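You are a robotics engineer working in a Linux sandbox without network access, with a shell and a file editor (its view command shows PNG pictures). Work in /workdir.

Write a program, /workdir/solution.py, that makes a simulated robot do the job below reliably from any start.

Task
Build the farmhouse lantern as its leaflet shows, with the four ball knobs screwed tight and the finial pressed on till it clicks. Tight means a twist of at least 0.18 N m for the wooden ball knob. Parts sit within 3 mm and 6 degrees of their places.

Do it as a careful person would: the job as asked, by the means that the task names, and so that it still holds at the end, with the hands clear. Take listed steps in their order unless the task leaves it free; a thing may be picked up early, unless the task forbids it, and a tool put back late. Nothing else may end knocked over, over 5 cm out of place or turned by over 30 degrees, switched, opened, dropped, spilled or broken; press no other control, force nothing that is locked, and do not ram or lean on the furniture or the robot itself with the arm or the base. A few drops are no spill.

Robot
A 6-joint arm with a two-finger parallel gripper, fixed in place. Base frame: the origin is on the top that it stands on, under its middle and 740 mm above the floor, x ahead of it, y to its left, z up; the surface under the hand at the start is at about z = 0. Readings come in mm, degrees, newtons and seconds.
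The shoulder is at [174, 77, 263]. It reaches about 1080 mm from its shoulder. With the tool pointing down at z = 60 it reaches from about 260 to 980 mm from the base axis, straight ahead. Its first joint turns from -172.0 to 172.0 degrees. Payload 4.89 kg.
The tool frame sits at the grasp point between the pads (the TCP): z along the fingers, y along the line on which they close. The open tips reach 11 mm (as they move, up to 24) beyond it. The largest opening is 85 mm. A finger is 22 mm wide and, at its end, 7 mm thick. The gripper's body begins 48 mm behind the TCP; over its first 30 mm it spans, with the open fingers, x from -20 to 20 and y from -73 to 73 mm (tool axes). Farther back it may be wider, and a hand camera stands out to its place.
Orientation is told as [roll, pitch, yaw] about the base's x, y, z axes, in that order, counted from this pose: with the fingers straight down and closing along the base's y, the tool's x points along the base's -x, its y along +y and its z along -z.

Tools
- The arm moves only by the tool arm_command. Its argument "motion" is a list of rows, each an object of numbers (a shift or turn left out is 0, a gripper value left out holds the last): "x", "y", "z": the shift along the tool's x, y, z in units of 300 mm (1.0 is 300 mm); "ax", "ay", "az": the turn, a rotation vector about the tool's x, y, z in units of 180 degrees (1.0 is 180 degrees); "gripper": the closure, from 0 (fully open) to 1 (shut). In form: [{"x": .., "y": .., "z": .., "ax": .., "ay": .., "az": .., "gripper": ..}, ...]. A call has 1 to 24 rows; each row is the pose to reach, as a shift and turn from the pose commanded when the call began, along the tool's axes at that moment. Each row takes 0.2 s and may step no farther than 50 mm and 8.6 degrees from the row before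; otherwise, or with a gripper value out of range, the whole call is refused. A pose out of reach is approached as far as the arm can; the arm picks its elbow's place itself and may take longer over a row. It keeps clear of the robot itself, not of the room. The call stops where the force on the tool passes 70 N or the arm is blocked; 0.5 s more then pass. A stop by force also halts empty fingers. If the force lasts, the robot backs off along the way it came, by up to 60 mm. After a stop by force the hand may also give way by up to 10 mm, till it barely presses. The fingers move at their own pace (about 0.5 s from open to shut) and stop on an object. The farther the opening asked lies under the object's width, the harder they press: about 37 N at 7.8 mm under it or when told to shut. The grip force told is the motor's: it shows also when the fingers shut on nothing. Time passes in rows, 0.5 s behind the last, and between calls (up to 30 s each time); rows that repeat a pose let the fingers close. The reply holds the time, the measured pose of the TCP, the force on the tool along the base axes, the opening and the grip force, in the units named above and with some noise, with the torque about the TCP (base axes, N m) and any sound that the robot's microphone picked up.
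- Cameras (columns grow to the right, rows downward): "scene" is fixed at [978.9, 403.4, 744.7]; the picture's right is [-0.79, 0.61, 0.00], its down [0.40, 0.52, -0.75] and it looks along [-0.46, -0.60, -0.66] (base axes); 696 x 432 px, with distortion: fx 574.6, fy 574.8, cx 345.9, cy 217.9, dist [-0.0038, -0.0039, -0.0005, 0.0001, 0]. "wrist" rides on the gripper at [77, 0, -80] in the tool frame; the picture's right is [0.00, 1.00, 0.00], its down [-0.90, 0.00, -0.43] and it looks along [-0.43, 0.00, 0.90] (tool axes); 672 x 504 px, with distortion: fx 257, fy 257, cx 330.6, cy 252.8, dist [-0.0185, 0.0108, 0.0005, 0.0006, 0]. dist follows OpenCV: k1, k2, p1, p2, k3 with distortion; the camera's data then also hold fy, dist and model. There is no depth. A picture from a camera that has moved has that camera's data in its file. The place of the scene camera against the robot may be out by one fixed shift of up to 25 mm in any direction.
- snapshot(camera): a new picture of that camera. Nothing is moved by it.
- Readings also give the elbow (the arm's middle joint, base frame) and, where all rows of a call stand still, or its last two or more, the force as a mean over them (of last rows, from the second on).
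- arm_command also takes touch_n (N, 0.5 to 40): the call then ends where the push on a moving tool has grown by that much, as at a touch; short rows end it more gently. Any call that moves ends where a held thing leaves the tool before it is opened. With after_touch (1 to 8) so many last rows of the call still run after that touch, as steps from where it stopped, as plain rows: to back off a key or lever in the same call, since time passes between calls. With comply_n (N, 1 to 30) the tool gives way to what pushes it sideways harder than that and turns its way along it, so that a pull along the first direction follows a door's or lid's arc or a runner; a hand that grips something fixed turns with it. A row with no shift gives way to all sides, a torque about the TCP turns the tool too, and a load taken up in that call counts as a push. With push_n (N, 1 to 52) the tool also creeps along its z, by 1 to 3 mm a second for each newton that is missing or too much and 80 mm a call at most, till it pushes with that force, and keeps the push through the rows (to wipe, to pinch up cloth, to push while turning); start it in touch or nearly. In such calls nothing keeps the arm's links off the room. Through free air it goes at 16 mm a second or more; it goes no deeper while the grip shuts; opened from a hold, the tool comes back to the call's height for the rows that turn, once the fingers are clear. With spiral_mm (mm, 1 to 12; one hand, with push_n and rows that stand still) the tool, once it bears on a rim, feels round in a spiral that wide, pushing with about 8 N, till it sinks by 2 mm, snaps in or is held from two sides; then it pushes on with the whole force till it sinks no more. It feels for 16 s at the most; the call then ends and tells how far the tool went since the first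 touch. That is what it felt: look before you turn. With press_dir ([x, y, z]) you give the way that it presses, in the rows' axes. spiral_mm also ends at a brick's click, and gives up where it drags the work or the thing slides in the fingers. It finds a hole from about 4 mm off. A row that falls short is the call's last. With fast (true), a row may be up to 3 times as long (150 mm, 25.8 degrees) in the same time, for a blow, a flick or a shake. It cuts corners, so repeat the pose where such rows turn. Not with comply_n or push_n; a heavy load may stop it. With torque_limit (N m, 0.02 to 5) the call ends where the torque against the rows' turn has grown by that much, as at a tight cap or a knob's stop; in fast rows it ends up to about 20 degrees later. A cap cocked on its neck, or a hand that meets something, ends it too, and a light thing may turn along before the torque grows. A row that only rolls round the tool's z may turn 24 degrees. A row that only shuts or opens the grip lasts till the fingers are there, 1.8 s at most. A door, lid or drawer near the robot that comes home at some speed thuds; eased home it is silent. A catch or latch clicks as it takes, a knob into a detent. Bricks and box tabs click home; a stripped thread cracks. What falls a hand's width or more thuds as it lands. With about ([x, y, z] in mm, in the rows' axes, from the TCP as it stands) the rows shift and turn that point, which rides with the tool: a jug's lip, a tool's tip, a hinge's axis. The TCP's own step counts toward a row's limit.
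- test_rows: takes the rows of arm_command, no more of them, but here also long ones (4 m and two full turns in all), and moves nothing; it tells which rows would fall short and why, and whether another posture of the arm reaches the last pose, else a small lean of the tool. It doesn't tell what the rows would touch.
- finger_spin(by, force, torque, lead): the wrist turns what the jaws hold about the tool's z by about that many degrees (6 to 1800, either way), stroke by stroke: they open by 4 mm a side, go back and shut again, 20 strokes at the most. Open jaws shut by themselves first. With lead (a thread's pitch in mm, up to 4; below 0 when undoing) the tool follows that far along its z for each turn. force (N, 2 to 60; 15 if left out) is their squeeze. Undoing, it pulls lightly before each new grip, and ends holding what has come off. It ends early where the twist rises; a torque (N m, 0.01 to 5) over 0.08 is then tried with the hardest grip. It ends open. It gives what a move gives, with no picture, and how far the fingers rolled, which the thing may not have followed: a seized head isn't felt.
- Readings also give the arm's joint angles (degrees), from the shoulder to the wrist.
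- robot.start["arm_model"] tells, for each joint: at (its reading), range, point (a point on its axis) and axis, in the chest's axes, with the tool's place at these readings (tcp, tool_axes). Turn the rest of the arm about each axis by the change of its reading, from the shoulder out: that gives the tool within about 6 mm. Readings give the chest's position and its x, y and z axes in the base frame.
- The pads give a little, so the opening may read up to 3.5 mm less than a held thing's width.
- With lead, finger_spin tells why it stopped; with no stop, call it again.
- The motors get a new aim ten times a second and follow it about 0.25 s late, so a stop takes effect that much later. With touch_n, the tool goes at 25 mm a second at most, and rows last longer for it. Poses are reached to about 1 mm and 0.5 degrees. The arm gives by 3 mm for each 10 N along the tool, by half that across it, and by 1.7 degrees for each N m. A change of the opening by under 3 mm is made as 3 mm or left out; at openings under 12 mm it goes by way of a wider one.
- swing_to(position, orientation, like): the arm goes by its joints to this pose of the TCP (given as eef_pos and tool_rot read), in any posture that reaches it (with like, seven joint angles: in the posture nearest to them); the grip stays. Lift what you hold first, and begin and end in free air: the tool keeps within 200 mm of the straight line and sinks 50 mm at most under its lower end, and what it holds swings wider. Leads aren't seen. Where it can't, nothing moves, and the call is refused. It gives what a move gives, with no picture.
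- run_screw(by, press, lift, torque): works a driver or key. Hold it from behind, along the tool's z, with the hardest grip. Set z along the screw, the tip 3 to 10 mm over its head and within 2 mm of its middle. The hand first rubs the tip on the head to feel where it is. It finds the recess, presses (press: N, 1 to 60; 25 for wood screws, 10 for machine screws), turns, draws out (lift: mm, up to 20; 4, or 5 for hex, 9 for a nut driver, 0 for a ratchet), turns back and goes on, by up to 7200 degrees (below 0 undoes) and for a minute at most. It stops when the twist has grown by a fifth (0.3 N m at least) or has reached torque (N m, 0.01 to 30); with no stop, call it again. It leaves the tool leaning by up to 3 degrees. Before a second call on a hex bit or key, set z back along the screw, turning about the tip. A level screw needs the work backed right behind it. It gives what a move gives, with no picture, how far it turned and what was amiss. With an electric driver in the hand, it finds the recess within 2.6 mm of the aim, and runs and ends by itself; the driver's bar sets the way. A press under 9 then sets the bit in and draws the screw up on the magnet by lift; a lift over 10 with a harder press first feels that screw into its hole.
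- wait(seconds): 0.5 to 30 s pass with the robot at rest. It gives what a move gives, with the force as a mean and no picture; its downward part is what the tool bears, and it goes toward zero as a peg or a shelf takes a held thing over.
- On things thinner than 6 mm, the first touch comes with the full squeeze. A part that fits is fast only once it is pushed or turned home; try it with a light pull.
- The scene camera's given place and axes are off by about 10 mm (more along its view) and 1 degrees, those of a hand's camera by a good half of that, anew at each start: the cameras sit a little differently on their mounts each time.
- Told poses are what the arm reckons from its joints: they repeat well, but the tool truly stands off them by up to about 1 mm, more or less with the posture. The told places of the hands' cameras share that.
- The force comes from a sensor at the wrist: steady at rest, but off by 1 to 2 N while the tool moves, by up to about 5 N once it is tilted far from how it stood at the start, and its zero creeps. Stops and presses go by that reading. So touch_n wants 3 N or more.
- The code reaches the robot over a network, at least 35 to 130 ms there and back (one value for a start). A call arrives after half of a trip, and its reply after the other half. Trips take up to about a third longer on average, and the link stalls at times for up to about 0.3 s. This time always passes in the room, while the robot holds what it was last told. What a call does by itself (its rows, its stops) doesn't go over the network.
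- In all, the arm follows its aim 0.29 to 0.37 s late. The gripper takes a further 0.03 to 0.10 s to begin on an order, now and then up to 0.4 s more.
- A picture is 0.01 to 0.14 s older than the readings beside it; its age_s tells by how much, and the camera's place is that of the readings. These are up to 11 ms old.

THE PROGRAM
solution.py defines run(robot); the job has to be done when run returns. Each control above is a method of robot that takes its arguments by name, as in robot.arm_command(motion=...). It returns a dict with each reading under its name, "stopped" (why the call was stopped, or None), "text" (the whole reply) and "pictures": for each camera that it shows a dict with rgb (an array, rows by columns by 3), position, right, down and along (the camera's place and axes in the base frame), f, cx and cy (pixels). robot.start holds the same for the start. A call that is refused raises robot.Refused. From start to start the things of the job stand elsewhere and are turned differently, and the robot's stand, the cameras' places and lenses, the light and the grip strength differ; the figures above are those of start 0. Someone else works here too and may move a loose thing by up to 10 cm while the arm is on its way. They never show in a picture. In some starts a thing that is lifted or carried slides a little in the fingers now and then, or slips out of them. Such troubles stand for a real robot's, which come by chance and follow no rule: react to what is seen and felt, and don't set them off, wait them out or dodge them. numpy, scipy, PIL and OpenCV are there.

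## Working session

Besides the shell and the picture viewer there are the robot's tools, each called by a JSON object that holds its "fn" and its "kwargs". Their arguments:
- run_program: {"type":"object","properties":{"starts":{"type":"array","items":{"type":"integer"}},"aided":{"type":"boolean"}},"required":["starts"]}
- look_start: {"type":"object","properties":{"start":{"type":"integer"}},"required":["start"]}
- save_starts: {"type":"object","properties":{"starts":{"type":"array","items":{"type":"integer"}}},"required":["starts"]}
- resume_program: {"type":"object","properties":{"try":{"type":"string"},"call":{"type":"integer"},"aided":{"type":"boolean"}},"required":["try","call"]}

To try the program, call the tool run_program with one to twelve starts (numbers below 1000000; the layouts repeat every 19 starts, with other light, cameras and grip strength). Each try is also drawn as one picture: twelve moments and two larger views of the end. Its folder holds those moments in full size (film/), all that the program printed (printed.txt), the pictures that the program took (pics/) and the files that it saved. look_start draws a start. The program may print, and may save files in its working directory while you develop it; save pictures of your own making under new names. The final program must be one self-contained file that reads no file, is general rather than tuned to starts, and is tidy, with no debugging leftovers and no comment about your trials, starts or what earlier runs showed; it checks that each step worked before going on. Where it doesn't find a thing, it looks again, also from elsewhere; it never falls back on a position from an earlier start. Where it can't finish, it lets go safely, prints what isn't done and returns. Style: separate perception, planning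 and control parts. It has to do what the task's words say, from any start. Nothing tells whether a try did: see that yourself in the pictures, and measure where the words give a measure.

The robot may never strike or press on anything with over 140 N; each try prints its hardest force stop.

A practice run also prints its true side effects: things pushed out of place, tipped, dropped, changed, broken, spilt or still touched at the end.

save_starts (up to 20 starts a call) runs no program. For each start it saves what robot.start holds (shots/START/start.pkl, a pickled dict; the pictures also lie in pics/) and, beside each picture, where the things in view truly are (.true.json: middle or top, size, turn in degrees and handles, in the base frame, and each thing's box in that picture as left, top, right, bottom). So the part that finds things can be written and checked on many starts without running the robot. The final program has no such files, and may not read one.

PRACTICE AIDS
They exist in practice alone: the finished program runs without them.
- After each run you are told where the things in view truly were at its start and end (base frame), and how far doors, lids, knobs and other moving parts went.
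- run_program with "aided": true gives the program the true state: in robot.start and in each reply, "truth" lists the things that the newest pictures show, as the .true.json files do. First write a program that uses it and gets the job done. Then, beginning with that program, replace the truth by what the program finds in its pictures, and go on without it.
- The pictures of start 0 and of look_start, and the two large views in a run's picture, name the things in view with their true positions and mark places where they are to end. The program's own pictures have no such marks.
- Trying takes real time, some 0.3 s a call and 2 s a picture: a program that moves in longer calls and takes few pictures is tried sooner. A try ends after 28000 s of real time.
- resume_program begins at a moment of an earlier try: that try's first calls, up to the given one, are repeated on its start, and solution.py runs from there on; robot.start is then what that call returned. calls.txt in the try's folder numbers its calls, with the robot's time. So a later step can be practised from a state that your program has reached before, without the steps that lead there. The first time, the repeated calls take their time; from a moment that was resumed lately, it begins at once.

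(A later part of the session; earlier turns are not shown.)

```bash
cd /workdir && cat src/00_head.py src/10_shapes.py src/11_solids.py src/12_kit.py src/40_arm.py
```

```text
"""Builds the farmhouse lantern as its leaflet shows.

The file has five parts: geometry, the kit's shapes, perception, planning and control; the job itself comes last.
Lengths are in mm, angles in degrees, forces in newtons.
"""
import contextlib
import copy
import functools
import itertools
import re
from dataclasses import dataclass

import cv2
import numpy as np
from numpy.linalg import inv
from scipy import ndimage
from scipy.optimize import least_squares
from scipy.spatial import ConvexHull, cKDTree
from scipy.spatial.transform import Rotation


class Trouble(Exception):
    """A step did not go as planned."""


class Slipped(Trouble):
    """The held part has left the fingers."""


class OutOfReach(Trouble):
    """The robot can't take a planned pose; it has not moved."""


# ======================================================================================================================
# Geometry: poses are 4 x 4 matrices
# ======================================================================================================================

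EX, EY, EZ = np.eye(3)
FINGERS_DOWN = np.diag([-1.0, 1.0, -1.0])


def unit(v):
    v = np.asarray(v, float)
    return v / np.maximum(np.linalg.norm(v, axis=-1, keepdims=True), 1e-9)


def spin(axis, degrees=1.0):
    return cv2.Rodrigues(np.radians(np.asarray(axis, float) * degrees))[0]


def turn_of(rot):
    return Rotation.from_matrix(rot[:3, :3]).as_rotvec(degrees=True)


def pose(place=(0, 0, 0), rot=None):
    out = np.eye(4)
    out[:3, 3] = place
    if rot is not None:
        out[:3, :3] = rot
    return out


def about(pivot, rot):
    return pose(pivot - rot @ pivot, rot)


def apply(frame, points):
    return np.asarray(points, float) @ frame[:3, :3].T + frame[:3, 3]


def shifted(frame, by):
    return pose(frame[:3, 3] + by, frame[:3, :3])


def nudged(frame, step):
    """The frame shifted by step[:3] and turned about its origin by step[3:]."""
    return pose(frame[:3, 3] + step[:3], spin(step[3:]) @ frame[:3, :3])


def angle_between(a, b):
    return float(np.degrees(np.arccos(np.clip(unit(a) @ unit(b), -1, 1))))


def align(a, b):
    """The least rotation that takes direction a to direction b."""
    axis = np.cross(a, b)
    if np.linalg.norm(axis) < 1e-9:
        axis = np.cross(a, EX if abs(unit(a)[0]) < 0.9 else EY)
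    return spin(unit(axis), angle_between(a, b))


def heading(v):
    return float(np.degrees(np.arctan2(v[1], v[0])))


def level(degrees):
    return spin(EZ, degrees)[:, 0]


def wrap(degrees):
    return (degrees + 180.0) % 360.0 - 180.0


def hand_down(yaw, lean=0.0):
    """The hand's attitude with the camera looking towards yaw; a positive lean points the fingers back from there."""
    return spin(EZ, yaw) @ spin(EY, lean) @ FINGERS_DOWN


def hand_yaw(frame):
    return heading(frame[:3, 1]) - 90.0


def box_corners(low, high):
    return np.array(list(itertools.product(*zip(low, high))), float)


# ======================================================================================================================
# Shapes of the hand and of the kit
# ======================================================================================================================

CAMERA_PLACE = (77.0, 0.0, -80.0)
FULL_OPENING = 85.3


def tip_reach(opening):
    """How far the finger tips stand out beyond the TCP."""
    return np.sqrt(57.0 ** 2 - (opening / 2 - 4.5) ** 2) - 32.0


def finger_blocks(opening):
    """Corner points of convex blocks that hold the fingers and the palm, in the tool's frame."""
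    inner, tip = opening / 2, tip_reach(opening)
    knuckle = np.interp(opening, [0, 25, 85], [-68, -72, -95])
    outlines = [(11.5, [(inner, tip), (inner + 8, tip), (inner + 12, tip - 8), (inner + 13, tip - 39), (inner, tip - 39)]),
                (15.0, [(inner, tip - 38), (inner + 14, tip - 37), (inner + 33, tip - 47), (inner + 30, tip - 58),
                        (inner, tip - 58)]),
                (20.0, [(inner, tip - 55), (inner + 14, tip - 50), (20, -90), (5, -85)]),
                (15.0, [(inner + 16, tip - 50), (inner + 33, tip - 47), (71, knuckle), (50, knuckle)])]
    blocks = [np.array([(x, side * y, z) for y, z in outline for x in (-half, half)])
              for half, outline in outlines for side in (-1, 1)]
    blocks.append(np.vstack([box_corners((-16, -20, -48), (16, 20, -56)), box_corners((-21, -42, -75), (21, 42, -95))]))
    return blocks


@functools.lru_cache(maxsize=None)
def hand_hulls(opening):
    """The whole hand as convex hulls: their corners, and the planes of each."""
    body = [(39 * np.cos(angle), 39 * np.sin(angle), z) for angle in np.radians(range(0, 360, 30)) for z in (-95, -170)]
    blocks = finger_blocks(opening) + [np.array(body), box_corners((-57, -19, -131), (-30, 19, -82)),
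                                       np.vstack([box_corners((63, -23, -121), (100, 23, -82)),
                                                  box_corners((30, -23, -135), (38, 23, -120))])]
    return np.vstack(blocks), [np.unique(ConvexHull(block).equations.round(4), axis=0) for block in blocks]


class Lathe:
    """A turned solid about an upright axis; its profile (radius, height) runs from the foot's middle to the top's."""

    def __init__(self, profile, at=(0.0, 0.0), spacing=2.0):
        self.profile = np.array(profile, float)
        self.at = np.array([*at, 0.0])
        self.spacing = spacing
        self.runs = np.diff(self.profile, axis=0)
        self.normals = unit(self.runs)[:, ::-1] * (1, -1)

    def distance(self, points):
        local = points - self.at
        flat = np.stack([np.hypot(local[..., 0], local[..., 1]), local[..., 2]], -1)[..., None, :] - self.profile[:-1]
        share = np.clip((flat * self.runs).sum(-1) / (self.runs ** 2).sum(-1), 0, 1)
        gap = np.linalg.norm(flat - share[..., None] * self.runs, axis=-1).min(-1)
        rise = flat[..., 1] / np.where(self.runs[:, 1] == 0, 1e-9, self.runs[:, 1])
        crossings = ((rise >= 0) & (rise < 1) & (flat[..., 0] < rise * self.runs[:, 0])).sum(-1)
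        return np.where(crossings % 2 == 1, -gap, gap)

    def surface(self, spacing):
        rings = [start + run * share for start, run in zip(self.profile, self.runs)
                 for share in np.arange(0, 1, spacing / np.linalg.norm(run))]
        return self.at + [(radius * np.cos(angle), radius * np.sin(angle), height) for radius, height in rings
                          for angle in np.linspace(0, 2 * np.pi, int(6.3 * radius / spacing) + 2)[1:]]

    def edges(self, eye):
        """Points and tangents of the outline and the sharp rims, as seen from the eye."""
        eye = eye - self.at
        reach, bearing = np.hypot(*eye[:2]), np.arctan2(eye[1], eye[0])
        points, tangents = [], []
        for start, run, normal in zip(self.profile, self.runs, self.normals):
            cosine = (start[0] - normal[1] / normal[0] * (eye[2] - start[1])) / reach if abs(normal[0]) > 0.1 else 2.0
            if abs(cosine) < 0.98:
                count = int(np.clip(np.linalg.norm(run) / self.spacing, 1, 30))
                line = start + run * ((np.arange(count) + 0.5) / count)[:, None]
                for angle in bearing + np.arccos(cosine) * np.array([-1, 1]):
                    plane = np.array([[np.cos(angle), np.sin(angle), 0], EZ])
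                    points.append(line @ plane)
                    tangents.append(np.tile(unit(run) @ plane, (count, 1)))
        for (radius, height), below, above in zip(self.profile[1:], self.normals, self.normals[1:]):
            if below[0] * above[1] - below[1] * above[0] <= 0 or radius < 1:
                continue
            angles = np.linspace(0, 2 * np.pi, int(np.clip(6.3 * radius / self.spacing, 12, 48)), endpoint=False)
            out = np.c_[np.cos(angles), np.sin(angles), 0 * angles]
            facing = [n[0] * (out @ eye - radius) + n[1] * (eye[2] - height) > 0 for n in (below, above)]
            shown = facing[0] | facing[1] if below @ above < 0.4 else facing[0] ^ facing[1]
            points.append((radius * out + height * EZ)[shown])
            tangents.append(np.cross(EZ, out)[shown])
        return np.vstack(points) + self.at, np.vstack(tangents)


class Block:
    """A box, or a box that narrows upwards."""

    def __init__(self, foot, low, high, top=None, spacing=4.0):
        signs = np.array([(1, 1), (-1, 1), (-1, -1), (1, -1)]) / 2
        self.corners = np.vstack([np.c_[signs * foot, [low] * 4], np.c_[signs * (top or foot), [high] * 4]])
        faces = [(3, 2, 1, 0), (4, 5, 6, 7)] + [(k, (k + 1) % 4, 4 + (k + 1) % 4, 4 + k) for k in range(4)]
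        self.faces = corners = self.corners[np.array(faces)]
        self.normals = unit(np.cross(corners[:, 1] - corners[:, 0], corners[:, 2] - corners[:, 1]))
        self.offsets = (self.normals * corners[:, 0]).sum(1)
        points, tangents, sides = [], [], []
        for (i, first), (j, second) in itertools.combinations(enumerate(faces), 2):
            shared = sorted(set(first) & set(second))
            if len(shared) == 2:
                a, b = self.corners[shared]
                count = max(int(np.linalg.norm(b - a) / spacing), 1)
                points += list(a + (b - a) * ((np.arange(count) + 0.5) / count)[:, None])
                tangents += [unit(b - a)] * count
                sides += [(i, j)] * count
        self.points, self.tangents, self.sides = np.array(points), np.array(tangents), np.array(sides)

    def distance(self, points):
        beyond = points @ self.normals.T - self.offsets
        return np.linalg.norm(np.maximum(beyond, 0), axis=-1) + np.minimum(beyond.max(-1), 0)

    def surface(self, spacing):
        def count(a, b):
            return int(np.linalg.norm(b - a) / spacing) + 2

        return np.vstack([np.linspace(*np.linspace((a, d), (b, c), count(a, b), axis=1), count(a, d)).reshape(-1, 3)
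                          for a, b, c, d in self.faces])

    def edges(self, eye):
        shown = (self.normals @ eye > self.offsets)[self.sides].any(1)
        return self.points[shown], self.tangents[shown]


class Bore:
    """The mouth of a hole in a level face that looks up (+1) or down (-1)."""

    def __init__(self, place, radius, facing):
        angles = np.linspace(0, 2 * np.pi, 20, endpoint=False)
        out = np.c_[np.cos(angles), np.sin(angles), 0 * angles]
        self.place, self.facing = np.array(place, float), facing
        self.points, self.tangents = self.place + radius * out, np.cross(EZ, out)

    def edges(self, eye):
        count = len(self.points) if unit(eye - self.place)[2] * self.facing > 0.25 else 0
        return self.points[:count], self.tangents[:count]


@dataclass(eq=False)
class Shape:
    name: str
    solids: list
    bores: list
    height: float
    radius: float
    tone: tuple               # as View.tones gives it
    contrast: float = 0.04    # an edge of this strength counts half

    def surface(self):
        return np.vstack([solid.surface(4.0) for solid in self.solids])

    def resembles(self, tones):
        return np.nan_to_num(np.exp(-0.5 * (((tones - self.tone) / (0.35, 0.07, 0.07)) ** 2).sum(-1)))

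    def distance(self, points):
        return np.min([solid.distance(points) for solid in self.solids], axis=0)

    def edges(self, eye):
        points, tangents = zip(*(piece.edges(eye) for piece in self.solids + self.bores))
        return np.vstack(points), np.vstack(tangents)


class Assembly(Shape):
    """Parts that are joined, taken as one shape."""

    def __init__(self, parts):
        self.surface = np.vstack([part.surface for part in parts])
        super().__init__("assembly", parts, [], self.surface[:, 2].max(), parts[0].shape.radius, parts[0].shape.tone)

    def resembles(self, tones):
        return 1.0

    def distance(self, points):
        return np.min([part.distance(points, 1.0) for part in self.solids], axis=0)

    def edges(self, eye):
        return tuple(array[::1 + len(self.solids) // 5] for array in super().edges(eye))


@dataclass(eq=False)
class Part:
    """A shape at a pose; the shape's origin is the middle of its foot."""
    shape: Shape
    pose: np.ndarray
    score: float = 0.0

    @property
    def axis(self):
        return self.pose[:3, 2]

    @property
    def middle(self):
        return self.at(self.shape.height / 2)

    @property
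    def tilt(self):
        return angle_between(self.axis, EZ)

    @property
    def surface(self):
        return apply(self.pose, self.shape.surface)

    def at(self, height, x=0.0, y=0.0):
        return apply(self.pose, (x, y, height))

    def edges(self, eye):
        points, tangents = self.shape.edges(apply(inv(self.pose), eye))
        return apply(self.pose, points), tangents @ self.pose[:3, :3].T

    def moved(self, frame):
        return Part(self.shape, frame @ self.pose, self.score)

    def turned(self, rot, pivot):
        return self.moved(about(pivot, rot))

    def distance(self, points, exact=40.0):
        """Distance from the part's surface; beyond the exact range it may be told too small."""
        local = apply(inv(self.pose), points)
        out = np.maximum(np.hypot(local[..., 0], local[..., 1]) - self.shape.radius,
                         np.maximum(-local[..., 2], local[..., 2] - self.shape.height))
        near = out < exact
        if near.any():
            out[near] = self.shape.distance(local[near])
        return out


def resting(shape, rot, place):
    """A part so turned, with its middle over a place and its lowest point at the place's height."""
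    frame = pose(-rot[:, 2] * shape.height / 2 * (1, 1, 0), rot)
    return Part(shape, shifted(frame, place - apply(frame, shape.surface)[:, 2].min() * EZ))


ROD_OFFSET, ROD_TOP, SLAB_TOP, STUD_TOP, BORE = 50.0, 178.0, 22.0, 29.0, 3.65
LEDGE = 158.0                 # where the thinner, threaded end of a rod begins
CUP_FLOOR, ROOF_PLATE, ROOF_SEAT = 12.5, 8.0, 48.0
ROD_PLACES = [(x * ROD_OFFSET, y * ROD_OFFSET) for x, y in ((1, 1), (-1, 1), (-1, -1), (1, -1))]

BASE = Shape("base",
             [Block((149.7, 149.7), 4, SLAB_TOP, spacing=5),
              Lathe([(0, SLAB_TOP), (3.9, SLAB_TOP), (3.9, STUD_TOP - 1), (2.9, STUD_TOP), (0, STUD_TOP)])]
             + [Lathe([(0, SLAB_TOP), (2.8, SLAB_TOP), (2.8, ROD_TOP - 1), (2, ROD_TOP), (0, ROD_TOP)], at, 4)
                for at in ROD_PLACES], [], ROD_TOP, 107, (-0.5, -0.02, -0.05))
CUP = Shape("cup", [Lathe([(0, 0), (28.8, 0), (28.8, 21.5), (25.7, 21.5), (25.7, CUP_FLOOR), (0, CUP_FLOOR)])],
            [Bore((0, 0, CUP_FLOOR), 25.5, 1)], 22, 30, (0.1, -0.02, -0.03))
CANDLE = Shape("candle", [Lathe([(0, 0), (24.9, 0), (24.9, 69.6), (20.2, 69.6), (19, 66), (0, 66)], spacing=3),
                          Lathe([(0, 66), (1.5, 68), (3.3, 73), (0, 84)])], [], 84, 25, (0.25, 0.03, 0.09))
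RAIL = Shape("rail", [Block((127.8, 23.8), 0, 13.9)],
             [Bore((x, 0, z), BORE, up) for x in (-ROD_OFFSET, ROD_OFFSET) for z, up in ((0, -1), (13.9, 1))],
             14, 66, (-0.4, 0.27, 0.27))
SPINDLE = Shape("spindle",
                [Lathe([(0, 0), (12, 0), (12, 12), (9.5, 15), (12, 20), (12, 60), (9.5, 65), (12, 68), (12, 80), (0, 80)])],
                [Bore((0, 0, 0), 3.45, -1), Bore((0, 0, 80), 3.45, 1)], 80, 12, (0.25, 0.0, 0.0))
ROOF = Shape("roof",
             [Block((133.8, 133.8), 0, ROOF_PLATE), Block((70, 70), ROOF_PLATE, 26, (32, 32), spacing=9),
              Block((32, 32), 26, ROOF_SEAT), Lathe([(0, ROOF_SEAT), (2.8, ROOF_SEAT), (2.8, 55), (2, 56), (0, 56)])],
             [Bore((*at, ROOF_PLATE), BORE, 1) for at in ROD_PLACES], 56, 95, (-1.4, -0.02, -0.06))
KNOB = Shape("knob", [Lathe([(0, 0), (9.9, 0), (9.9, 2.5), (13.9, 8), (13.9, 20.3), (9.2, 25.9), (5.6, 29.5), (0, 29.5)])],
             [Bore((0, 0, 0), 3.15, -1)], 30, 14, (0.1, 0.1, 0.17), contrast=0.02)
FINIAL = Shape("finial", [Lathe([(0, 0), (11, 0), (11, 12), (7, 16), (10.5, 22.5), (9.7, 25.5), (0.5, 42.4), (0, 42.4)])],
               [Bore((0, 0, 0), 3.1, -1)], 42, 11, (0.25, 0.0, 0.0))
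KIT = {BASE: 1, ROOF: 1, RAIL: 8, CANDLE: 1, CUP: 1, SPINDLE: 4, FINIAL: 1, KNOB: 4}

FLOORS = (0.0, 9.0)               # the table's top and the mat's
TABLE_TONE = (0.04, 0.10, 0.165)


@dataclass(eq=False)
class Rest:
    """A way in which a shape can lie on a level floor."""
    shape: Shape
    roll: float               # about the shape's x axis, from upright
    lift: float               # of its middle over the floor
    mark: float               # height of its plainest outline
    width: float              # of its narrow side, seen from above
    yaws: tuple = (0,)

    def part(self, place, floor, yaw):
        rot = spin(EZ, yaw) @ spin(EX, self.roll)
        return Part(self.shape, pose(np.array([*place, floor + self.lift]) - rot[:, 2] * self.shape.height / 2, rot))


RESTS = [Rest(BASE, 0, 89, SLAB_TOP, 150, range(0, 90, 3)),
         Rest(ROOF, 0, 28, ROOF_PLATE, 134, range(0, 90, 3)),
         Rest(RAIL, 0, 7, 14, 24, range(0, 180, 4)),
         Rest(RAIL, 90, 12, 24, 14, range(0, 180, 4)),
         Rest(CANDLE, 0, 42, 70, 50),
         Rest(CANDLE, 90, 25, 25, 50, range(0, 360, 12)),
         Rest(CUP, 0, 11, 21, 58),
         Rest(SPINDLE, 0, 40, 80, 24),
         Rest(SPINDLE, 90, 12, 12, 24, range(0, 180, 9)),
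         Rest(FINIAL, 90, 11, 11, 22, range(0, 360, 15)),
         Rest(FINIAL, 0, 21, 12, 22),
         Rest(KNOB, 0, 15, 14, 28),
         Rest(KNOB, 90, 14, 14, 28, range(0, 360, 30))]


@dataclass
class Grip:
    """How a part is taken."""
    width: float
    tips: float               # height of the finger tips over its foot, when it stands
    turns: range              # the hand's possible turns about its axis
    waist: float = None       # where along its axis it is taken, when it lies


ROUND = range(0, 360, 15)
GRIPS = {CUP: Grip(57.6, 6, ROUND, 14), CANDLE: Grip(50, 44, ROUND, 40), SPINDLE: Grip(24, 63, ROUND, 45),
         KNOB: Grip(28, 10, ROUND, 16), FINIAL: Grip(22, 4, ROUND, 13.5),
         RAIL: Grip(24, 3, range(0, 360, 180)), ROOF: Grip(32, 29, range(0, 360, 90))}


@dataclass
class Step:
    """One part of the lantern, with its seat in the base's frame."""
    shape: Shape
    seat: np.ndarray
    entry: float              # height of its foot where it meets what guides it
    view_from: tuple          # where it is held, from there and in the hand's axes, to look at both

    @property
    def rise(self):
        return self.entry - self.seat[2, 3]

    @property
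    def pin(self):
        """For a part that goes on the roof: the pin that takes it, in the base's frame."""
        profile = [(0, 0), (2.8, 0), (2.8, self.rise - 1), (2, self.rise), (0, self.rise)]
        return Part(Shape("pin", [Lathe(profile, spacing=1.0)], [], self.rise, 3, BASE.tone), self.seat)


def leaflet_steps():
    def rails(height, turn):
        return [Step(RAIL, pose(rot=spin(EZ, turn)) @ pose((0, side * ROD_OFFSET, height)), ROD_TOP, (0, 28, -22))
                for side in (1, -1)]

    spindles = SLAB_TOP + 2 * RAIL.height
    upper = spindles + SPINDLE.height
    roof = upper + 2 * RAIL.height
    return [Step(CUP, pose((0, 0, SLAB_TOP)), STUD_TOP, (0, 0, -75)),
            Step(CANDLE, pose((0, 0, SLAB_TOP + CUP_FLOOR)), SLAB_TOP + CUP.height, (0, 0, -55)),
            *rails(SLAB_TOP, 0), *rails(SLAB_TOP + RAIL.height, 90),
            *(Step(SPINDLE, pose((*place, spindles)), ROD_TOP, (0, 0, -45)) for place in ROD_PLACES),
            *rails(upper, 90), *rails(upper + RAIL.height, 0),
            Step(ROOF, pose((0, 0, roof)), ROD_TOP, (-40, 0, -22)),
            *(Step(KNOB, pose((*place, roof + ROOF_PLATE)), ROD_TOP, (0, 0, -32)) for place in ROD_PLACES),
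            Step(FINIAL, pose((0, 0, roof + ROOF_SEAT)), roof + ROOF.height, (0, 0, -28))]


# ======================================================================================================================
# Control
# ======================================================================================================================

class Arm:
    """Moves the hand, and keeps track of the pose that the robot was last told."""
    ROWS, ROW_TURN = 22, 7.6

    def __init__(self, robot):
        self.robot, self.clicked = robot, False
        self.note(robot.start)
        self.aim = self.tool
        self.camera = Camera(robot.start["pictures"]["wrist"], self.tool)

    def note(self, reply):
        self.reply, self.opening = reply, reply["opening"]
        self.clicked |= bool(re.search("heard:.*(click|snap)", reply["text"]))
        self.tool = pose(reply["eef_pos"], Rotation.from_euler("xyz", reply["tool_rot"], degrees=True).as_matrix() @ FINGERS_DOWN)

    @property
    def yaw(self):
        return hand_yaw(self.tool)

    def rows(self, poses):
        rows, turn = [], np.zeros(3)
        for step in inv(self.aim) @ np.array(poses):
            short = turn_of(step)
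            turn = min((short, short - 360 * unit(short)), key=lambda option: np.linalg.norm(option - turn))
            rows.append(dict(zip(("x", "y", "z", "ax", "ay", "az"), np.r_[step[:3, 3] / 300, turn / 180].tolist())))
        return rows

    def call(self, control, **arguments):
        try:
            return getattr(self.robot, control)(**arguments)
        except self.robot.Refused as refusal:
            raise Trouble(f"the robot refused a call: {refusal}") from refusal

    def can_follow(self, keys):
        """Whether the robot finds the way through the key poses within its reach."""
        keys = keys[::-(len(keys) // 20 + 1)][::-1]
        text = self.call("test_rows", motion=self.rows(keys))["text"]
        if "fall short" in text: trace("test", text, keys[-1][:3, 3])  #D
        return "fall short" not in text

    def send(self, poses, opening=None, **options):
        """Sends one call; gives the reason if the hand did not get to the last pose."""
        rows = self.rows(poses)
        if opening is not None:
            rows[0]["gripper"] = float(np.clip((FULL_OPENING - opening) / 86, 0, 1)) if opening else 1.0
        way = np.linalg.norm((poses[-1] - self.aim)[:3, 3])
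        self.note(self.call("arm_command", motion=rows, **options))
        self.aim = poses[-1]
        error = np.r_[(self.tool - self.aim)[:3, 3], turn_of(self.tool @ inv(self.aim))]
        stopped = self.reply["stopped"] or ("out of reach" if abs(error).max() > 3 and "out of reach" in self.reply["text"] else None)
        trace("rows", len(rows), opening, options, self.tool[:3, 3], "err", error, "F", self.reply["force"], "op", self.opening, stopped, extras(self.reply))  #D
        loaded = np.linalg.norm(self.reply["force"]) > 6
        if stopped or (abs(error).max() > 3 and not loaded):
            self.aim = self.tool
        elif way > 1.5 and not loaded:
            self.aim = nudged(self.aim, error * np.repeat((0.25 if way < 100 else 0.6, 0.5), 3))
        return stopped

    def through(self, *keys, pace=45.0, opening=None, **options):
        """Goes in straight lines through the key poses, so many mm a row; gives the reason if it was stopped."""
        poses = [self.aim]
        for key in keys:
            step = np.r_[(key - poses[-1])[:3, 3], turn_of(key @ inv(poses[-1]))]
            count = int(np.ceil(max(np.linalg.norm(step[:3]) / pace, np.linalg.norm(step[3:]) / self.ROW_TURN) - 1e-3))
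            poses += [nudged(poses[-1], step * share) for share in np.linspace(0, 1, count + 1)[1:]]
        poses = poses[1:] + [keys[-1]] * (1 if options else 2)
        for first in range(0, len(poses), self.ROWS):
            stopped = self.send(poses[first:first + self.ROWS], opening if first == 0 else None, **options)
            if stopped:
                return stopped
        return None

    def set_opening(self, opening):
        """Opens or shuts the fingers; 0 shuts them hard."""
        self.send([self.aim] * 2, opening)

    def look(self):
        picture = self.call("snapshot", camera="wrist")["pictures"]["wrist"]
        return View(self.camera, picture, self.tool[:3, 3], self.opening)

    def screw(self, degrees, torque, pitch):
        """Turns what is between the fingers, and leaves them open; gives the twist at which it stopped, or 0."""
        self.note(self.call("finger_spin", by=degrees, force=15, torque=torque, lead=pitch))
        self.aim = self.tool
        trace("spin", degrees, torque, self.tool[:3, 3], self.yaw, "F", self.reply["force"], "M", self.reply["moment"], "op", self.opening, self.reply["stopped"], extras(self.reply))  #D
        reason = self.reply["stopped"] or ""
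        told = re.search(r"at about ([\d.]+) N m", reason)
        return torque if "torque asked for" in reason else float(told[1]) if told else 0.0
```

```bash
cd /workdir && cat src/21_fit.py src/22_search.py; cat dev/debug.py
```

```text
SIGHT_STEPS = np.r_[2.0, 4, 7, 11, np.arange(16, 200, 7)]


@dataclass
class Evidence:
    """The edges that pictures show next to a part's outline."""
    offsets: np.ndarray       # pixels from the outline, three candidates for each point
    strengths: np.ndarray
    by_part: np.ndarray       # how the outline's points move in the picture when the part is nudged
    by_mount: np.ndarray      # the same for the camera's mount
    source: np.ndarray        # which view each point is from

    def weigh(self, moved, blur):
        """For each point: how well an edge supports it, and where that edge is."""
        likely = self.strengths * np.exp(-0.5 * ((self.offsets - moved[:, None]) / blur) ** 2)
        total = likely.sum(1)
        return total / (total + 0.15), (likely * self.offsets).sum(1) / (total + 1e-9)

    def score(self, moved):
        """The share of the outline that lies on edges, averaged with that share for its worst level direction."""
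        support = (self.strengths * np.exp(-0.5 * ((self.offsets - moved[:, None]) / 0.8) ** 2)).max(1)
        shifts = self.by_part[:, :2]
        shares = np.linalg.eigvals(np.linalg.solve(shifts.T @ shifts + 1e-6 * np.eye(2), shifts.T * support @ shifts))
        return float((support.mean() + shares.real.min()) / 2 * len(support) / (len(support) + 5))


def visible_outline(part, view, others=()):
    eye = view.eye
    points, tangents = part.edges(eye)
    if len(points):
        keep = view.sees(view.project(points))
        points, tangents = points[keep], tangents[keep]
    if len(points):
        towards = unit(eye - points)
        sight = points[:, None] + towards[:, None] * SIGHT_STEPS[:, None]
        keep = abs((towards * tangents).sum(1)) < 0.97
        keep &= part.distance(sight[:, SIGHT_STEPS < part.shape.height + part.shape.radius], 1).min(1) > -0.35
        for other in others:
            if other is not part:
                keep &= other.distance(sight, 1).min(1) > 0.5
        points, tangents = points[keep], tangents[keep]
    return points, tangents


def gather(part, views, span, others=()):
    """Looks for edges within span pixels of the part's outline."""
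    steps = np.arange(-span - 1, span + 1.01, 0.5)
    rows = []
    for index, view in enumerate(views):
        points, tangents = visible_outline(part, view, others)
        if len(points) < 6:
            continue
        pixels = view.project(points)
        slopes = (view.project(points[:, None] + 0.1 * np.eye(3)) - pixels[:, None]) / 0.1
        along = unit(np.einsum("nk,nkj->nj", tangents, slopes))
        across = along[:, ::-1] * (1, -1)
        line = pixels[:, None] + across[:, None] * steps[:, None]
        colour = np.mean([view.sample(line + side * along[:, None], view.smooth) for side in (-1, 0, 1)], axis=0)
        change = (colour[:, 2:] - colour[:, :-2]) / (colour.mean((1, 2), keepdims=True) + 25)
        grey = change.mean(2)
        edge = np.sqrt(grey ** 2 + 1.5 * ((change - grey[..., None]) ** 2).sum(2)) * view.sees(line[:, 1:-1])
        before, here, after = edge[:, :-2], edge[:, 1:-1], edge[:, 2:]
        peaks = np.where((here > before) & (here >= after) & (before * after > 0), here, 0)
        offsets = steps[2:-2] + 0.25 * (before - after) / np.minimum(before - 2 * here + after, -1e-6)
        best = np.argsort(-peaks, axis=1)[:, :3]
        peaks = np.take_along_axis(peaks, best, 1) ** 2
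        shift = np.einsum("nkj,nj->nk", slopes, across)
        turning = np.radians(1.0)
        rows.append((np.clip(np.take_along_axis(offsets, best, 1), -99, 99), peaks / (peaks + part.shape.contrast ** 2),
                     np.c_[shift, np.cross(points - part.pose[:3, 3], shift) * turning],
                     -np.c_[shift @ view.tool[:3, :3], np.cross(points - view.eye, shift) @ view.tool[:3, :3] * turning],
                     np.full(len(points), index)))
    return Evidence(*(np.concatenate(column) for column in zip(*rows))) if rows else None


def stiffness(shift, turn, frame=None):
    """How firmly a fit is held to its first guess, given the guess's doubts along and about the frame's axes."""
    axes = np.kron(np.eye(2), np.eye(3) if frame is None else frame[:3, :3])
    return axes @ np.diag(1 / np.r_[np.broadcast_to(shift, 3), np.broadcast_to(turn, 3)] ** 2) @ axes.T


def fit(part, views, held_by, spans=(5, 3, 2), others=()):
    """The part, moved till its outline lies on the edges in the views; its score tells how well (0 to 1)."""
    guess, part = part.pose, Part(part.shape, part.pose)
    for span in spans:
        evidence = gather(part, views, span, others)
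        if evidence is None:
            return Part(part.shape, guess)
        astray = np.r_[part.pose[:3, 3] - guess[:3, 3], turn_of(part.pose @ inv(guess))]
        step = np.zeros(6)
        for blur in np.geomspace(span / 2, max(span / 6, 0.5), 7):
            weight, offset = evidence.weigh(evidence.by_part @ step, blur)
            weighted = evidence.by_part.T * weight * 0.5
            step = np.linalg.solve(weighted @ evidence.by_part + held_by, weighted @ offset - held_by @ astray)
        part = Part(part.shape, nudged(part.pose, step), evidence.score(evidence.by_part @ step))
    return part


def refine_mount(camera, sightings, others):
    """Improves the camera's calibration from parts that were each fitted in several views: (part, views) pairs."""
    normal, pull = stiffness(1.5, 0.2), np.zeros(6)
    for part, views in sightings:
        evidence = gather(part, views, 2, others)
        if evidence is not None:
            weight, offset = evidence.weigh(np.zeros(len(evidence.offsets)), 0.6)
            slopes = np.c_[evidence.by_mount, evidence.by_part]
            both, right = slopes.T * weight @ slopes, slopes.T * weight @ offset
            share = both[:6, 6:] @ inv(both[6:, 6:] + stiffness(5.0, 2.0))
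            normal += both[:6, :6] - share @ both[6:, :6]
            pull += right[:6] - share @ right[6:]
    camera.mount = nudged(camera.mount, np.linalg.solve(normal, pull))


class Chart:
    """The views laid flat on level planes over a region: what lies in such a plane is sharp there."""
    STEP = 1.5

    def __init__(self, views, low, high):
        self.views, self.low = views, np.array(low, float)
        x, y = (np.arange(a, b, self.STEP) for a, b in zip(low, high))
        self.grid = np.dstack(np.meshgrid(x, y))
        self._edges, self._tones = {}, {}

    def cell(self, place):
        column, row = np.round((np.asarray(place)[..., :2] - self.low) / self.STEP).astype(int).T
        return np.clip(row, 0, len(self.grid) - 1), np.clip(column, 0, self.grid.shape[1] - 1)

    def layers(self, height):
        """For each view: the window of the chart that it sees steeply, its tones there and their weight."""
        for view in self.views:
            reach = 1.25 * (view.eye[2] - height)
            rows, columns = self.cell([view.eye[:2] - reach, view.eye[:2] + reach])
            window = np.s_[rows[0]:rows[1] + 1, columns[0]:columns[1] + 1]
            grid = self.grid[window]
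            if min(grid.shape[:2]) > 8:
                points = np.dstack([grid, np.full(grid.shape[:2], height)])
                pixels = view.project(points)
                steepness = unit(view.eye - points)[..., 2]
                seen = cv2.erode(view.sample(pixels, view.free), np.ones((5, 5), np.uint8))
                yield window, view.sample(pixels), (seen * np.maximum(steepness - 0.62, 0) ** 1.5).astype(np.float32)

    def edges(self, height):
        """Edge strength and direction (as a doubled angle), averaged over the views."""
        if height not in self._edges:
            total, weights = np.zeros(self.grid.shape[:2], np.complex64), np.full(self.grid.shape[:2], 0.02, np.float32)
            for window, tones, weight in self.layers(height):
                slope = (cv2.Sobel(tones, -1, 1, 0) + 1j * cv2.Sobel(tones, -1, 0, 1)) / 8
                doubled = (slope ** 2).sum(2)
                total[window] += weight * doubled / (abs(doubled) + 0.045 ** 2)
                weights[window] += weight
            self._edges[height] = total / weights
        return self._edges[height]

    def tones(self, height):
        """Tones averaged over the views; not a number where nothing was seen."""
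        if height not in self._tones:
            total, weights = np.zeros((*self.grid.shape[:2], 3), np.float32), np.zeros((*self.grid.shape[:2], 1), np.float32)
            for window, tones, weight in self.layers(height):
                total[window] += weight[..., None] * tones
                weights[window] += weight[..., None]
            self._tones[height] = total / np.where(weights > 1e-3, weights, np.nan)
        return self._tones[height]

    def matches(self, rest, count):
        """Parts that rest so, at the places where the chart looks most like them."""
        best, which, choices = np.zeros(self.grid.shape[:2], np.float32), np.zeros(self.grid.shape[:2], int), []
        for floor in FLOORS:
            edges = self.edges(5.0 * round((floor + rest.mark) / 5.0))
            for yaw in rest.yaws:
                part = rest.part((0, 0), floor, yaw)
                stencil = self.stencil(part, floor + rest.mark)
                likeness = cv2.filter2D(edges.real, -1, stencil.real) + cv2.filter2D(edges.imag, -1, stencil.imag)
                which[likeness > best] = len(choices)
                best = np.maximum(best, likeness)
                choices.append((floor, yaw))
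        tones = np.nan_to_num(self.tones(5.0 * round((FLOORS[1] + rest.mark) / 5.0)), nan=9.0)
        best *= rest.shape.resembles(cv2.blur(tones, (int(0.5 * rest.width / self.STEP) | 1,) * 2))
        apart = int(rest.width / self.STEP) | 1
        rows, columns = np.nonzero((best == cv2.dilate(best, np.ones((apart, apart)))) & (best > 0.12))
        order = np.argsort(-best[rows, columns])[:count]
        return [rest.part(self.grid[cell], *choices[which[cell]]) for cell in zip(rows[order], columns[order])]

    def stencil(self, part, height):
        """The part's outline near that height as seen from above, drawn the way edges() draws edges."""
        points, tangents = part.edges((30.0, 20.0, 3000.0))
        keep = (abs(points[:, 2] - height) < 9) & (abs(tangents[:, 2]) < 0.7)
        half = int(abs(points[keep, :2]).max() / self.STEP) + 4
        stencil = np.zeros((2 * half + 1, 2 * half + 1), np.complex64)
        columns, rows = (np.round(points[keep, :2] / self.STEP).astype(int) + half).T
        np.add.at(stencil, (rows, columns), np.exp(2j * np.arctan2(tangents[keep, 0], -tangents[keep, 1])) / keep.sum())
        return ndimage.gaussian_filter(stencil, 0.7)


def balance_colours(camera, views, low, high):
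    """Takes the grey mat as the measure of all colours."""
    tones = Chart(views, low, high).tones(FLOORS[1]).reshape(-1, 3)
    tones = tones[np.isfinite(tones[:, 0])]
    warmth = tones[:, 1] + tones[:, 2]
    greys = tones[warmth < np.percentile(warmth, 40)]
    light, red, yellow = np.median(greys[greys[:, 0] > np.median(greys[:, 0]) - 0.15], axis=0)
    camera.cast = camera.cast + np.float32(light + np.array([2 * red + yellow, yellow - red, -red - 2 * yellow]) / 3)
    for view in views:
        view.refresh()


def best_views(part, views, count=5):
    """The views that show the part largest."""
    corners = part.middle + 0.6 * part.shape.radius * np.array([EX, -EX, EY, -EY, 0 * EZ])
    showing = [view for view in views if view.sees(view.project(corners)).sum() >= 4]
    return sorted(showing, key=lambda view: np.linalg.norm(view.eye - part.middle))[:count]


def colour_match(part, views, others=()):
    """How well the colour inside the part's outline suits its shape (0 to 1)."""
    tones = []
    for view in views:
        points = visible_outline(part, view, others)[0]
        if len(points) >= 6:
            points = (points + points[np.arange(len(points)) * 7 % len(points)]) / 2
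            pixels = view.project(points[part.distance(points) < 0.5])
            if len(pixels):
                tones.append(view.sample(pixels)[view.sees(pixels)])
    return float(part.shape.resembles(np.median(np.vstack(tones), axis=0))) if tones else 0.0


def shadow_depth(knob, views):
    """How much darker the floor is close round a knob than a little farther out."""
    ring, depths = np.array([level(way) for way in range(0, 360, 10)]), []
    for view in views:
        near, far = (knob.middle + radius * ring - KNOB.radius * EZ for radius in (14, 30))
        shown = np.linalg.norm(np.cross(unit(near - view.eye), knob.middle - view.eye), axis=1) > KNOB.radius + 1.5
        near, far = view.project(near), view.project(far)
        depths += list((view.sample(far) - view.sample(near))[shown & view.sees(near) & view.sees(far), 0])
    return np.percentile(depths or [0], 35)


def likelihood(part, views, others):
    """How well a part's colour, and a knob's shadow, bear out its outline (0 to 1)."""
    shadow = np.clip(0.6 + 2.5 * shadow_depth(part, views), 0.6, 1) if part.shape is KNOB else 1
    return shadow * colour_match(part, views, others) ** 0.25


def overlaps(first, second):
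    return bool(min(first.distance(second.middle[None])[0] - min(second.shape.radius, 12),
                    second.distance(first.middle[None])[0] - min(first.shape.radius, 12)) < -5
                or np.linalg.norm((first.middle - second.middle)[:2]) < 15)


def tidied(part):
    """The same part in a plainer frame: right way up where both ends are alike; if round, square or with y level."""
    if part.shape in (RAIL, SPINDLE) and part.axis[2] < 0:
        part = Part(part.shape, part.pose @ pose((0, 0, part.shape.height), spin(EX, 180)), part.score)
    if part.shape in GRIPS and GRIPS[part.shape].turns is ROUND:
        square = np.radians(part.tilt) * part.shape.radius < 3.5 and np.radians(part.tilt) * part.shape.height < 8
        rot = np.eye(3) if square else spin(EZ, heading(part.axis)) @ spin(EY, part.tilt)
        part = part.turned(rot @ part.pose[:3, :3].T, part.middle)
    return part


def rocked(part):
    """Ways in which a roughly fitted part may truly lie, flat or rocked by the mat's edge."""
    along = level(heading(part.pose[:3, 0] if abs(part.pose[2, 0]) < 0.7 else part.axis))
    rocks = [spin(np.cross(EZ, way), side * np.degrees(9 / np.ptp(part.surface @ way)))
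             for way in (along, np.cross(EZ, along)) for side in (-1, 1)]
    pivot = np.array([*part.middle[:2], 15.0])
    return [part.turned(rock, pivot).moved(pose(lift * EZ)) for rock in [np.eye(3)] + rocks for lift in (0, -4, 4)]


def knob_fits(knob, views, others):
    """Fits of a knob on each facet on which it can rest, on the table and on the mat."""
    for floor in FLOORS:
        rough = fit(resting(KNOB, np.eye(3), (*knob.middle[:2], floor)), views, stiffness((4, 4, 0.3), 2), (12, 6, 3), others)
        for roll in (0, 90, 132, 180):
            for yaw in range(0, 360, 30 if roll % 180 else 360):
                guess = resting(KNOB, spin(EZ, yaw) @ spin(EY, roll), (*rough.middle[:2], floor))
                yield fit(guess, views, stiffness((3, 3, 0.4), (1.5, 1.5, 8)), (6, 3, 2), others)


def is_grounded(part):
    return FLOORS[0] - 4 < part.surface[:, 2].min() < FLOORS[1] + (7 if part.shape is BASE else 3)


def examine(part, views, others):
    """The best fit of a part near its last known pose, in views from several sides."""
    if part.shape is KNOB:
        fits = knob_fits(part, views, others)
    else:
        rough = fit(part, views, stiffness(4, 2), (10, 5, 3), others)
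        fits = (fit(guess, views, stiffness(4, 5), (6, 3, 2), others) for guess in rocked(rough))
    best = max(fits, key=lambda option: option.score * (1 if is_grounded(option) else 0.7))
    best.score *= likelihood(best, views, others)
    return tidied(best)


def credible(part):
    """Whether the part's fit is good enough to believe in it; a bare wooden knob is faint on a wooden table."""
    return part.score > (0.33 if part.shape is KNOB else 0.45)


def find_parts(views, low, high, wanted, known=()):
    """Searches a region for so many parts of each wanted shape, apart from the known ones."""
    chart, candidates = Chart(views, low, high), []
    for rest in RESTS:
        for guess in chart.matches(rest, wanted[rest.shape] + 3) if wanted.get(rest.shape) else ():
            if not any(overlaps(guess, other) for other in known):
                near = best_views(guess, views)
                part = fit(guess, near, stiffness(5.0, (5.0, 5.0, 8.0)), (6, 4, 2, 2), known)
                part.score *= likelihood(part, near, known)
                candidates.append(part)
    found = []
    for part in sorted(candidates, key=lambda candidate: -candidate.score):
        if (part.score > 0.3 and sum(other.shape is part.shape for other in found) < wanted[part.shape]
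                and not any(overlaps(part, other) for other in found)):
            found.append(part)
    return [tidied(part) for part in found]


def find_base(base, steps, views, others):
    """The base with these steps built on it, as the views show it; it may have rocked or have been moved."""
    lantern = Assembly([Part(BASE, np.eye(4))] + [Part(step.shape, step.seat) for step in steps])

    def fitted(frame):
        rocks = [np.zeros(3)] + [3 * level(way) for way in range(0, 360, 90)]
        return max((fit(Part(lantern, frame).turned(spin(rock), frame[:3, 3]), views, stiffness(5, 4), (12, 7, 4, 2, 2), others)
                    for rock in rocks), key=lambda option: option.score)

    best = fitted(base.pose)
    if best.score < 0.45:
        rim = max([SLAB_TOP] + [step.seat[2, 3] + ROOF_PLATE for step in steps if step.shape is ROOF])
        chart = Chart(views, base.middle[:2] - 240, base.middle[:2] + 240)
        for match in chart.matches(Rest(lantern, 0, lantern.height / 2, rim, 20, range(0, 90, 3)), 3):
            turn = 90 * round((heading(base.pose[:3, 0]) - heading(match.pose[:3, 0])) / 90)
            best = max(best, fitted(match.pose @ pose(rot=spin(EZ, turn))), key=lambda option: option.score)
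    return Part(BASE, best.pose, best.score)


def fit_held(part, view):
    """A part in the hand (given in the tool's frame) as a view shows it; it may have slid or swung between the pads."""
    swings = (0,) if part.shape is KNOB else (0, -9, 9, -18, 18)      # a ball's outline does not show how it has swung
    doubts = stiffness((3, 1, 1.5), (0.7, 0.3 if part.shape is KNOB else 3, 0.7), view.tool)
    best = fit(part.moved(view.tool), [view], doubts, (14, 7, 4, 2, 2))
    if best.score < 0.6:
        pads = (0, 0, tip_reach(view.opening) - 8)
        for swing, sink in itertools.product(swings, (0, 6)):
            other = fit(part.turned(spin(EY, swing), pads).moved(view.tool @ pose(sink * EZ)), [view], doubts, (14, 7, 4, 2, 2))
            best = other if other.score > best.score + 0.05 else best
    return best


def find_pin(pin, view, others):
    """A pin on the roof, as a view shows it within a few mm of its place."""
    guesses = (pin.moved(pose((x, y, 0))) for x in (0, -2.5, 2.5) for y in (0, -2.5, 2.5))
    return max((fit(guess, [view], stiffness((1.5, 1.5, 0.05), 0.05), (4, 2, 2), others) for guess in guesses),
               key=lambda option: option.score)


def find_threaded(seat, rises, views, others):
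    """A part that is on its rods or its pin, at about one of these heights over its seat; None if it is not seen."""
    best = max((fit(seat.moved(pose(rise * seat.axis)), views, stiffness((1, 1, 4), 2, seat.pose), (8, 4, 2, 2), others)
                for rise in rises), key=lambda option: option.score)
    trace("placed %.2f" % best.score, (inv(seat.pose) @ best.pose)[:3, 3], angle_between(best.axis, seat.axis))  #D
    if views: sketch(views[-1], [best], others, views[:-1])  #D
    return best if best.score > 0.42 and np.linalg.norm(np.cross(best.middle - seat.middle, seat.axis)) < 4 else None


# ---- development only ----
import pickle, time, traceback
np.set_printoptions(precision=2, suppress=True, linewidth=220)
_D = dict(log=None, calls=[], sk=[], t0=time.time())
def trace(*a, **k):
    if _D['log'] is None: _D['log'] = open(_D.get('dir', '.') + '/log.txt', 'w')
    print('[%d]' % len(_D['calls']), *[round(x, 2) if isinstance(x, float) else x for x in a], **k, file=_D['log']); _D['log'].flush()
def extras(r):
    return [x for x in r['text'].split('\n') if x.split(':')[0] not in ('clock', 'eef_pos', 'tool_rot', 'force', 'moment', 'opening', 'finger_force', 'joint angles', 'elbow', 'chest position', 'chest axes', "joints allow a turn about the tool's z of", 'mean force') and not x.startswith(('hardest', 'stops so far', 'stopped'))] or ''
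def show(p):
    return '%s %s tilt %.1f hd %.1f sc %.2f' % (p.shape.name, p.middle.round(1), angle_between(p.axis, EZ), heading(p.axis) if p.axis[2] < .8 else heading(p.pose[:, 0]), p.score)
def sketch(view, parts, others=(), more=()):
    ims = []
    for v in [*more, view]:
        im = cv2.resize(v.rgb, None, fx=2, fy=2, interpolation=cv2.INTER_CUBIC)
        for p, c in zip(parts, [(0, 255, 0), (255, 0, 255), (255, 255, 0)] * 9):
            P = visible_outline(p, v, [o for o in others if o is not p])[0]
            for x, y in (v.project(P) if len(P) else ()): cv2.circle(im, (int((2 * x + .5) * 8), int((2 * y + .5) * 8)), 6, c, -1, shift=3)
        if len(more):
            h = int(np.clip(parts[0].shape.radius * 3.5, 110, 240)); c = np.clip(2 * v.project(parts[0].middle), h, (1344 - h, 1008 - h)).astype(int)
            im = im[c[1] - h:c[1] + h, c[0] - h:c[0] + h]
        ims.append(im)
    _D['k'] = _D.get('k', 0) + 1 if _D.get('last') == len(_D['calls']) else 0; _D['last'] = len(_D['calls'])
    cv2.imwrite(_D.get('dir', '.') + '/sk%03d%s.jpg' % (len(_D['calls']), '_%d' % _D['k'] if _D['k'] else ''), np.hstack(ims)[..., ::-1], [1, 85])
RESUME = None
def _flat(p): return (p.shape.name, p.pose, p.score)
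def _part(n, p, s): return Part(next(x for x in KIT if x.name == n), p, s)
def checkpoint(b, step):
    trace('=====', len(b.room.built), step.shape.name, step.seat[:3, 3], 'clock', b.arm.reply['clock'])
    f = dict(b.room.fixtures.__dict__); f['chart'] = None
    if not _D.get('fx'): pickle.dump((f, b.arm.camera.__dict__, b.chain.__dict__), open(_D.get('dir', '.') + '/ck.pkl', 'wb')); _D['fx'] = 1
    pickle.dump((len(b.room.built), _flat(b.room.base), [_flat(p) for p in b.room.loose], b.arm.aim, b.last_place, b.arm.camera.mount, b.room.shunned), open(_D.get('dir', '.') + '/ck%03d.pkl' % len(_D['calls']), 'wb'))
def load_state(d, call, b):
    f, cam, ch = pickle.load(open(d + '/ck.pkl', 'rb'))
    n, base, loose, aim, last, mount, shunned = pickle.load(open(d + '/ck%03d.pkl' % call, 'rb'))
    fx = Fixtures.__new__(Fixtures); fx.__dict__.update(f); b.arm.camera.__dict__.update(cam); b.chain.__dict__.update(ch); b.arm.camera.mount = mount
    b.room = Room(b.chain, fx, [_part(*p) for p in [base] + loose]); b.room.built = leaflet_steps()[:n]; b.arm.aim, b.last_place, b.room.shunned = aim, last, shunned
def resume(b):
    if RESUME: load_state(*RESUME, b); _D['calls'] += [None] * RESUME[1]
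class _Rec:
    def __init__(s, robot): s.robot, s.start, s.Refused = robot, robot.start, robot.Refused
    def __getattr__(s, name):
        def call(**k):
            r = getattr(s.robot, name)(**k); c = dict(r)
            c['pictures'] = {n: {**p, 'rgb': cv2.imencode('.png', p['rgb'])[1]} for n, p in r.get('pictures', {}).items()}
            _D['calls'].append((name, k, c)); return r
        return call
_run = run
def run(robot):
    if RESUME: robot.start = {**pickle.load(open('/workdir/shots/0/start.pkl', 'rb')), **{k: v for k, v in robot.start.items() if k != 'pictures'}}
    try: _run(_Rec(robot))
    except Exception: trace(traceback.format_exc()); print(traceback.format_exc()[-600:])
    trace('END real', time.time() - _D['t0'], 'cpu', time.process_time())
    if 'dir' not in _D: pickle.dump((robot.start, _D['calls']), open('calls.pkl', 'wb'))
```

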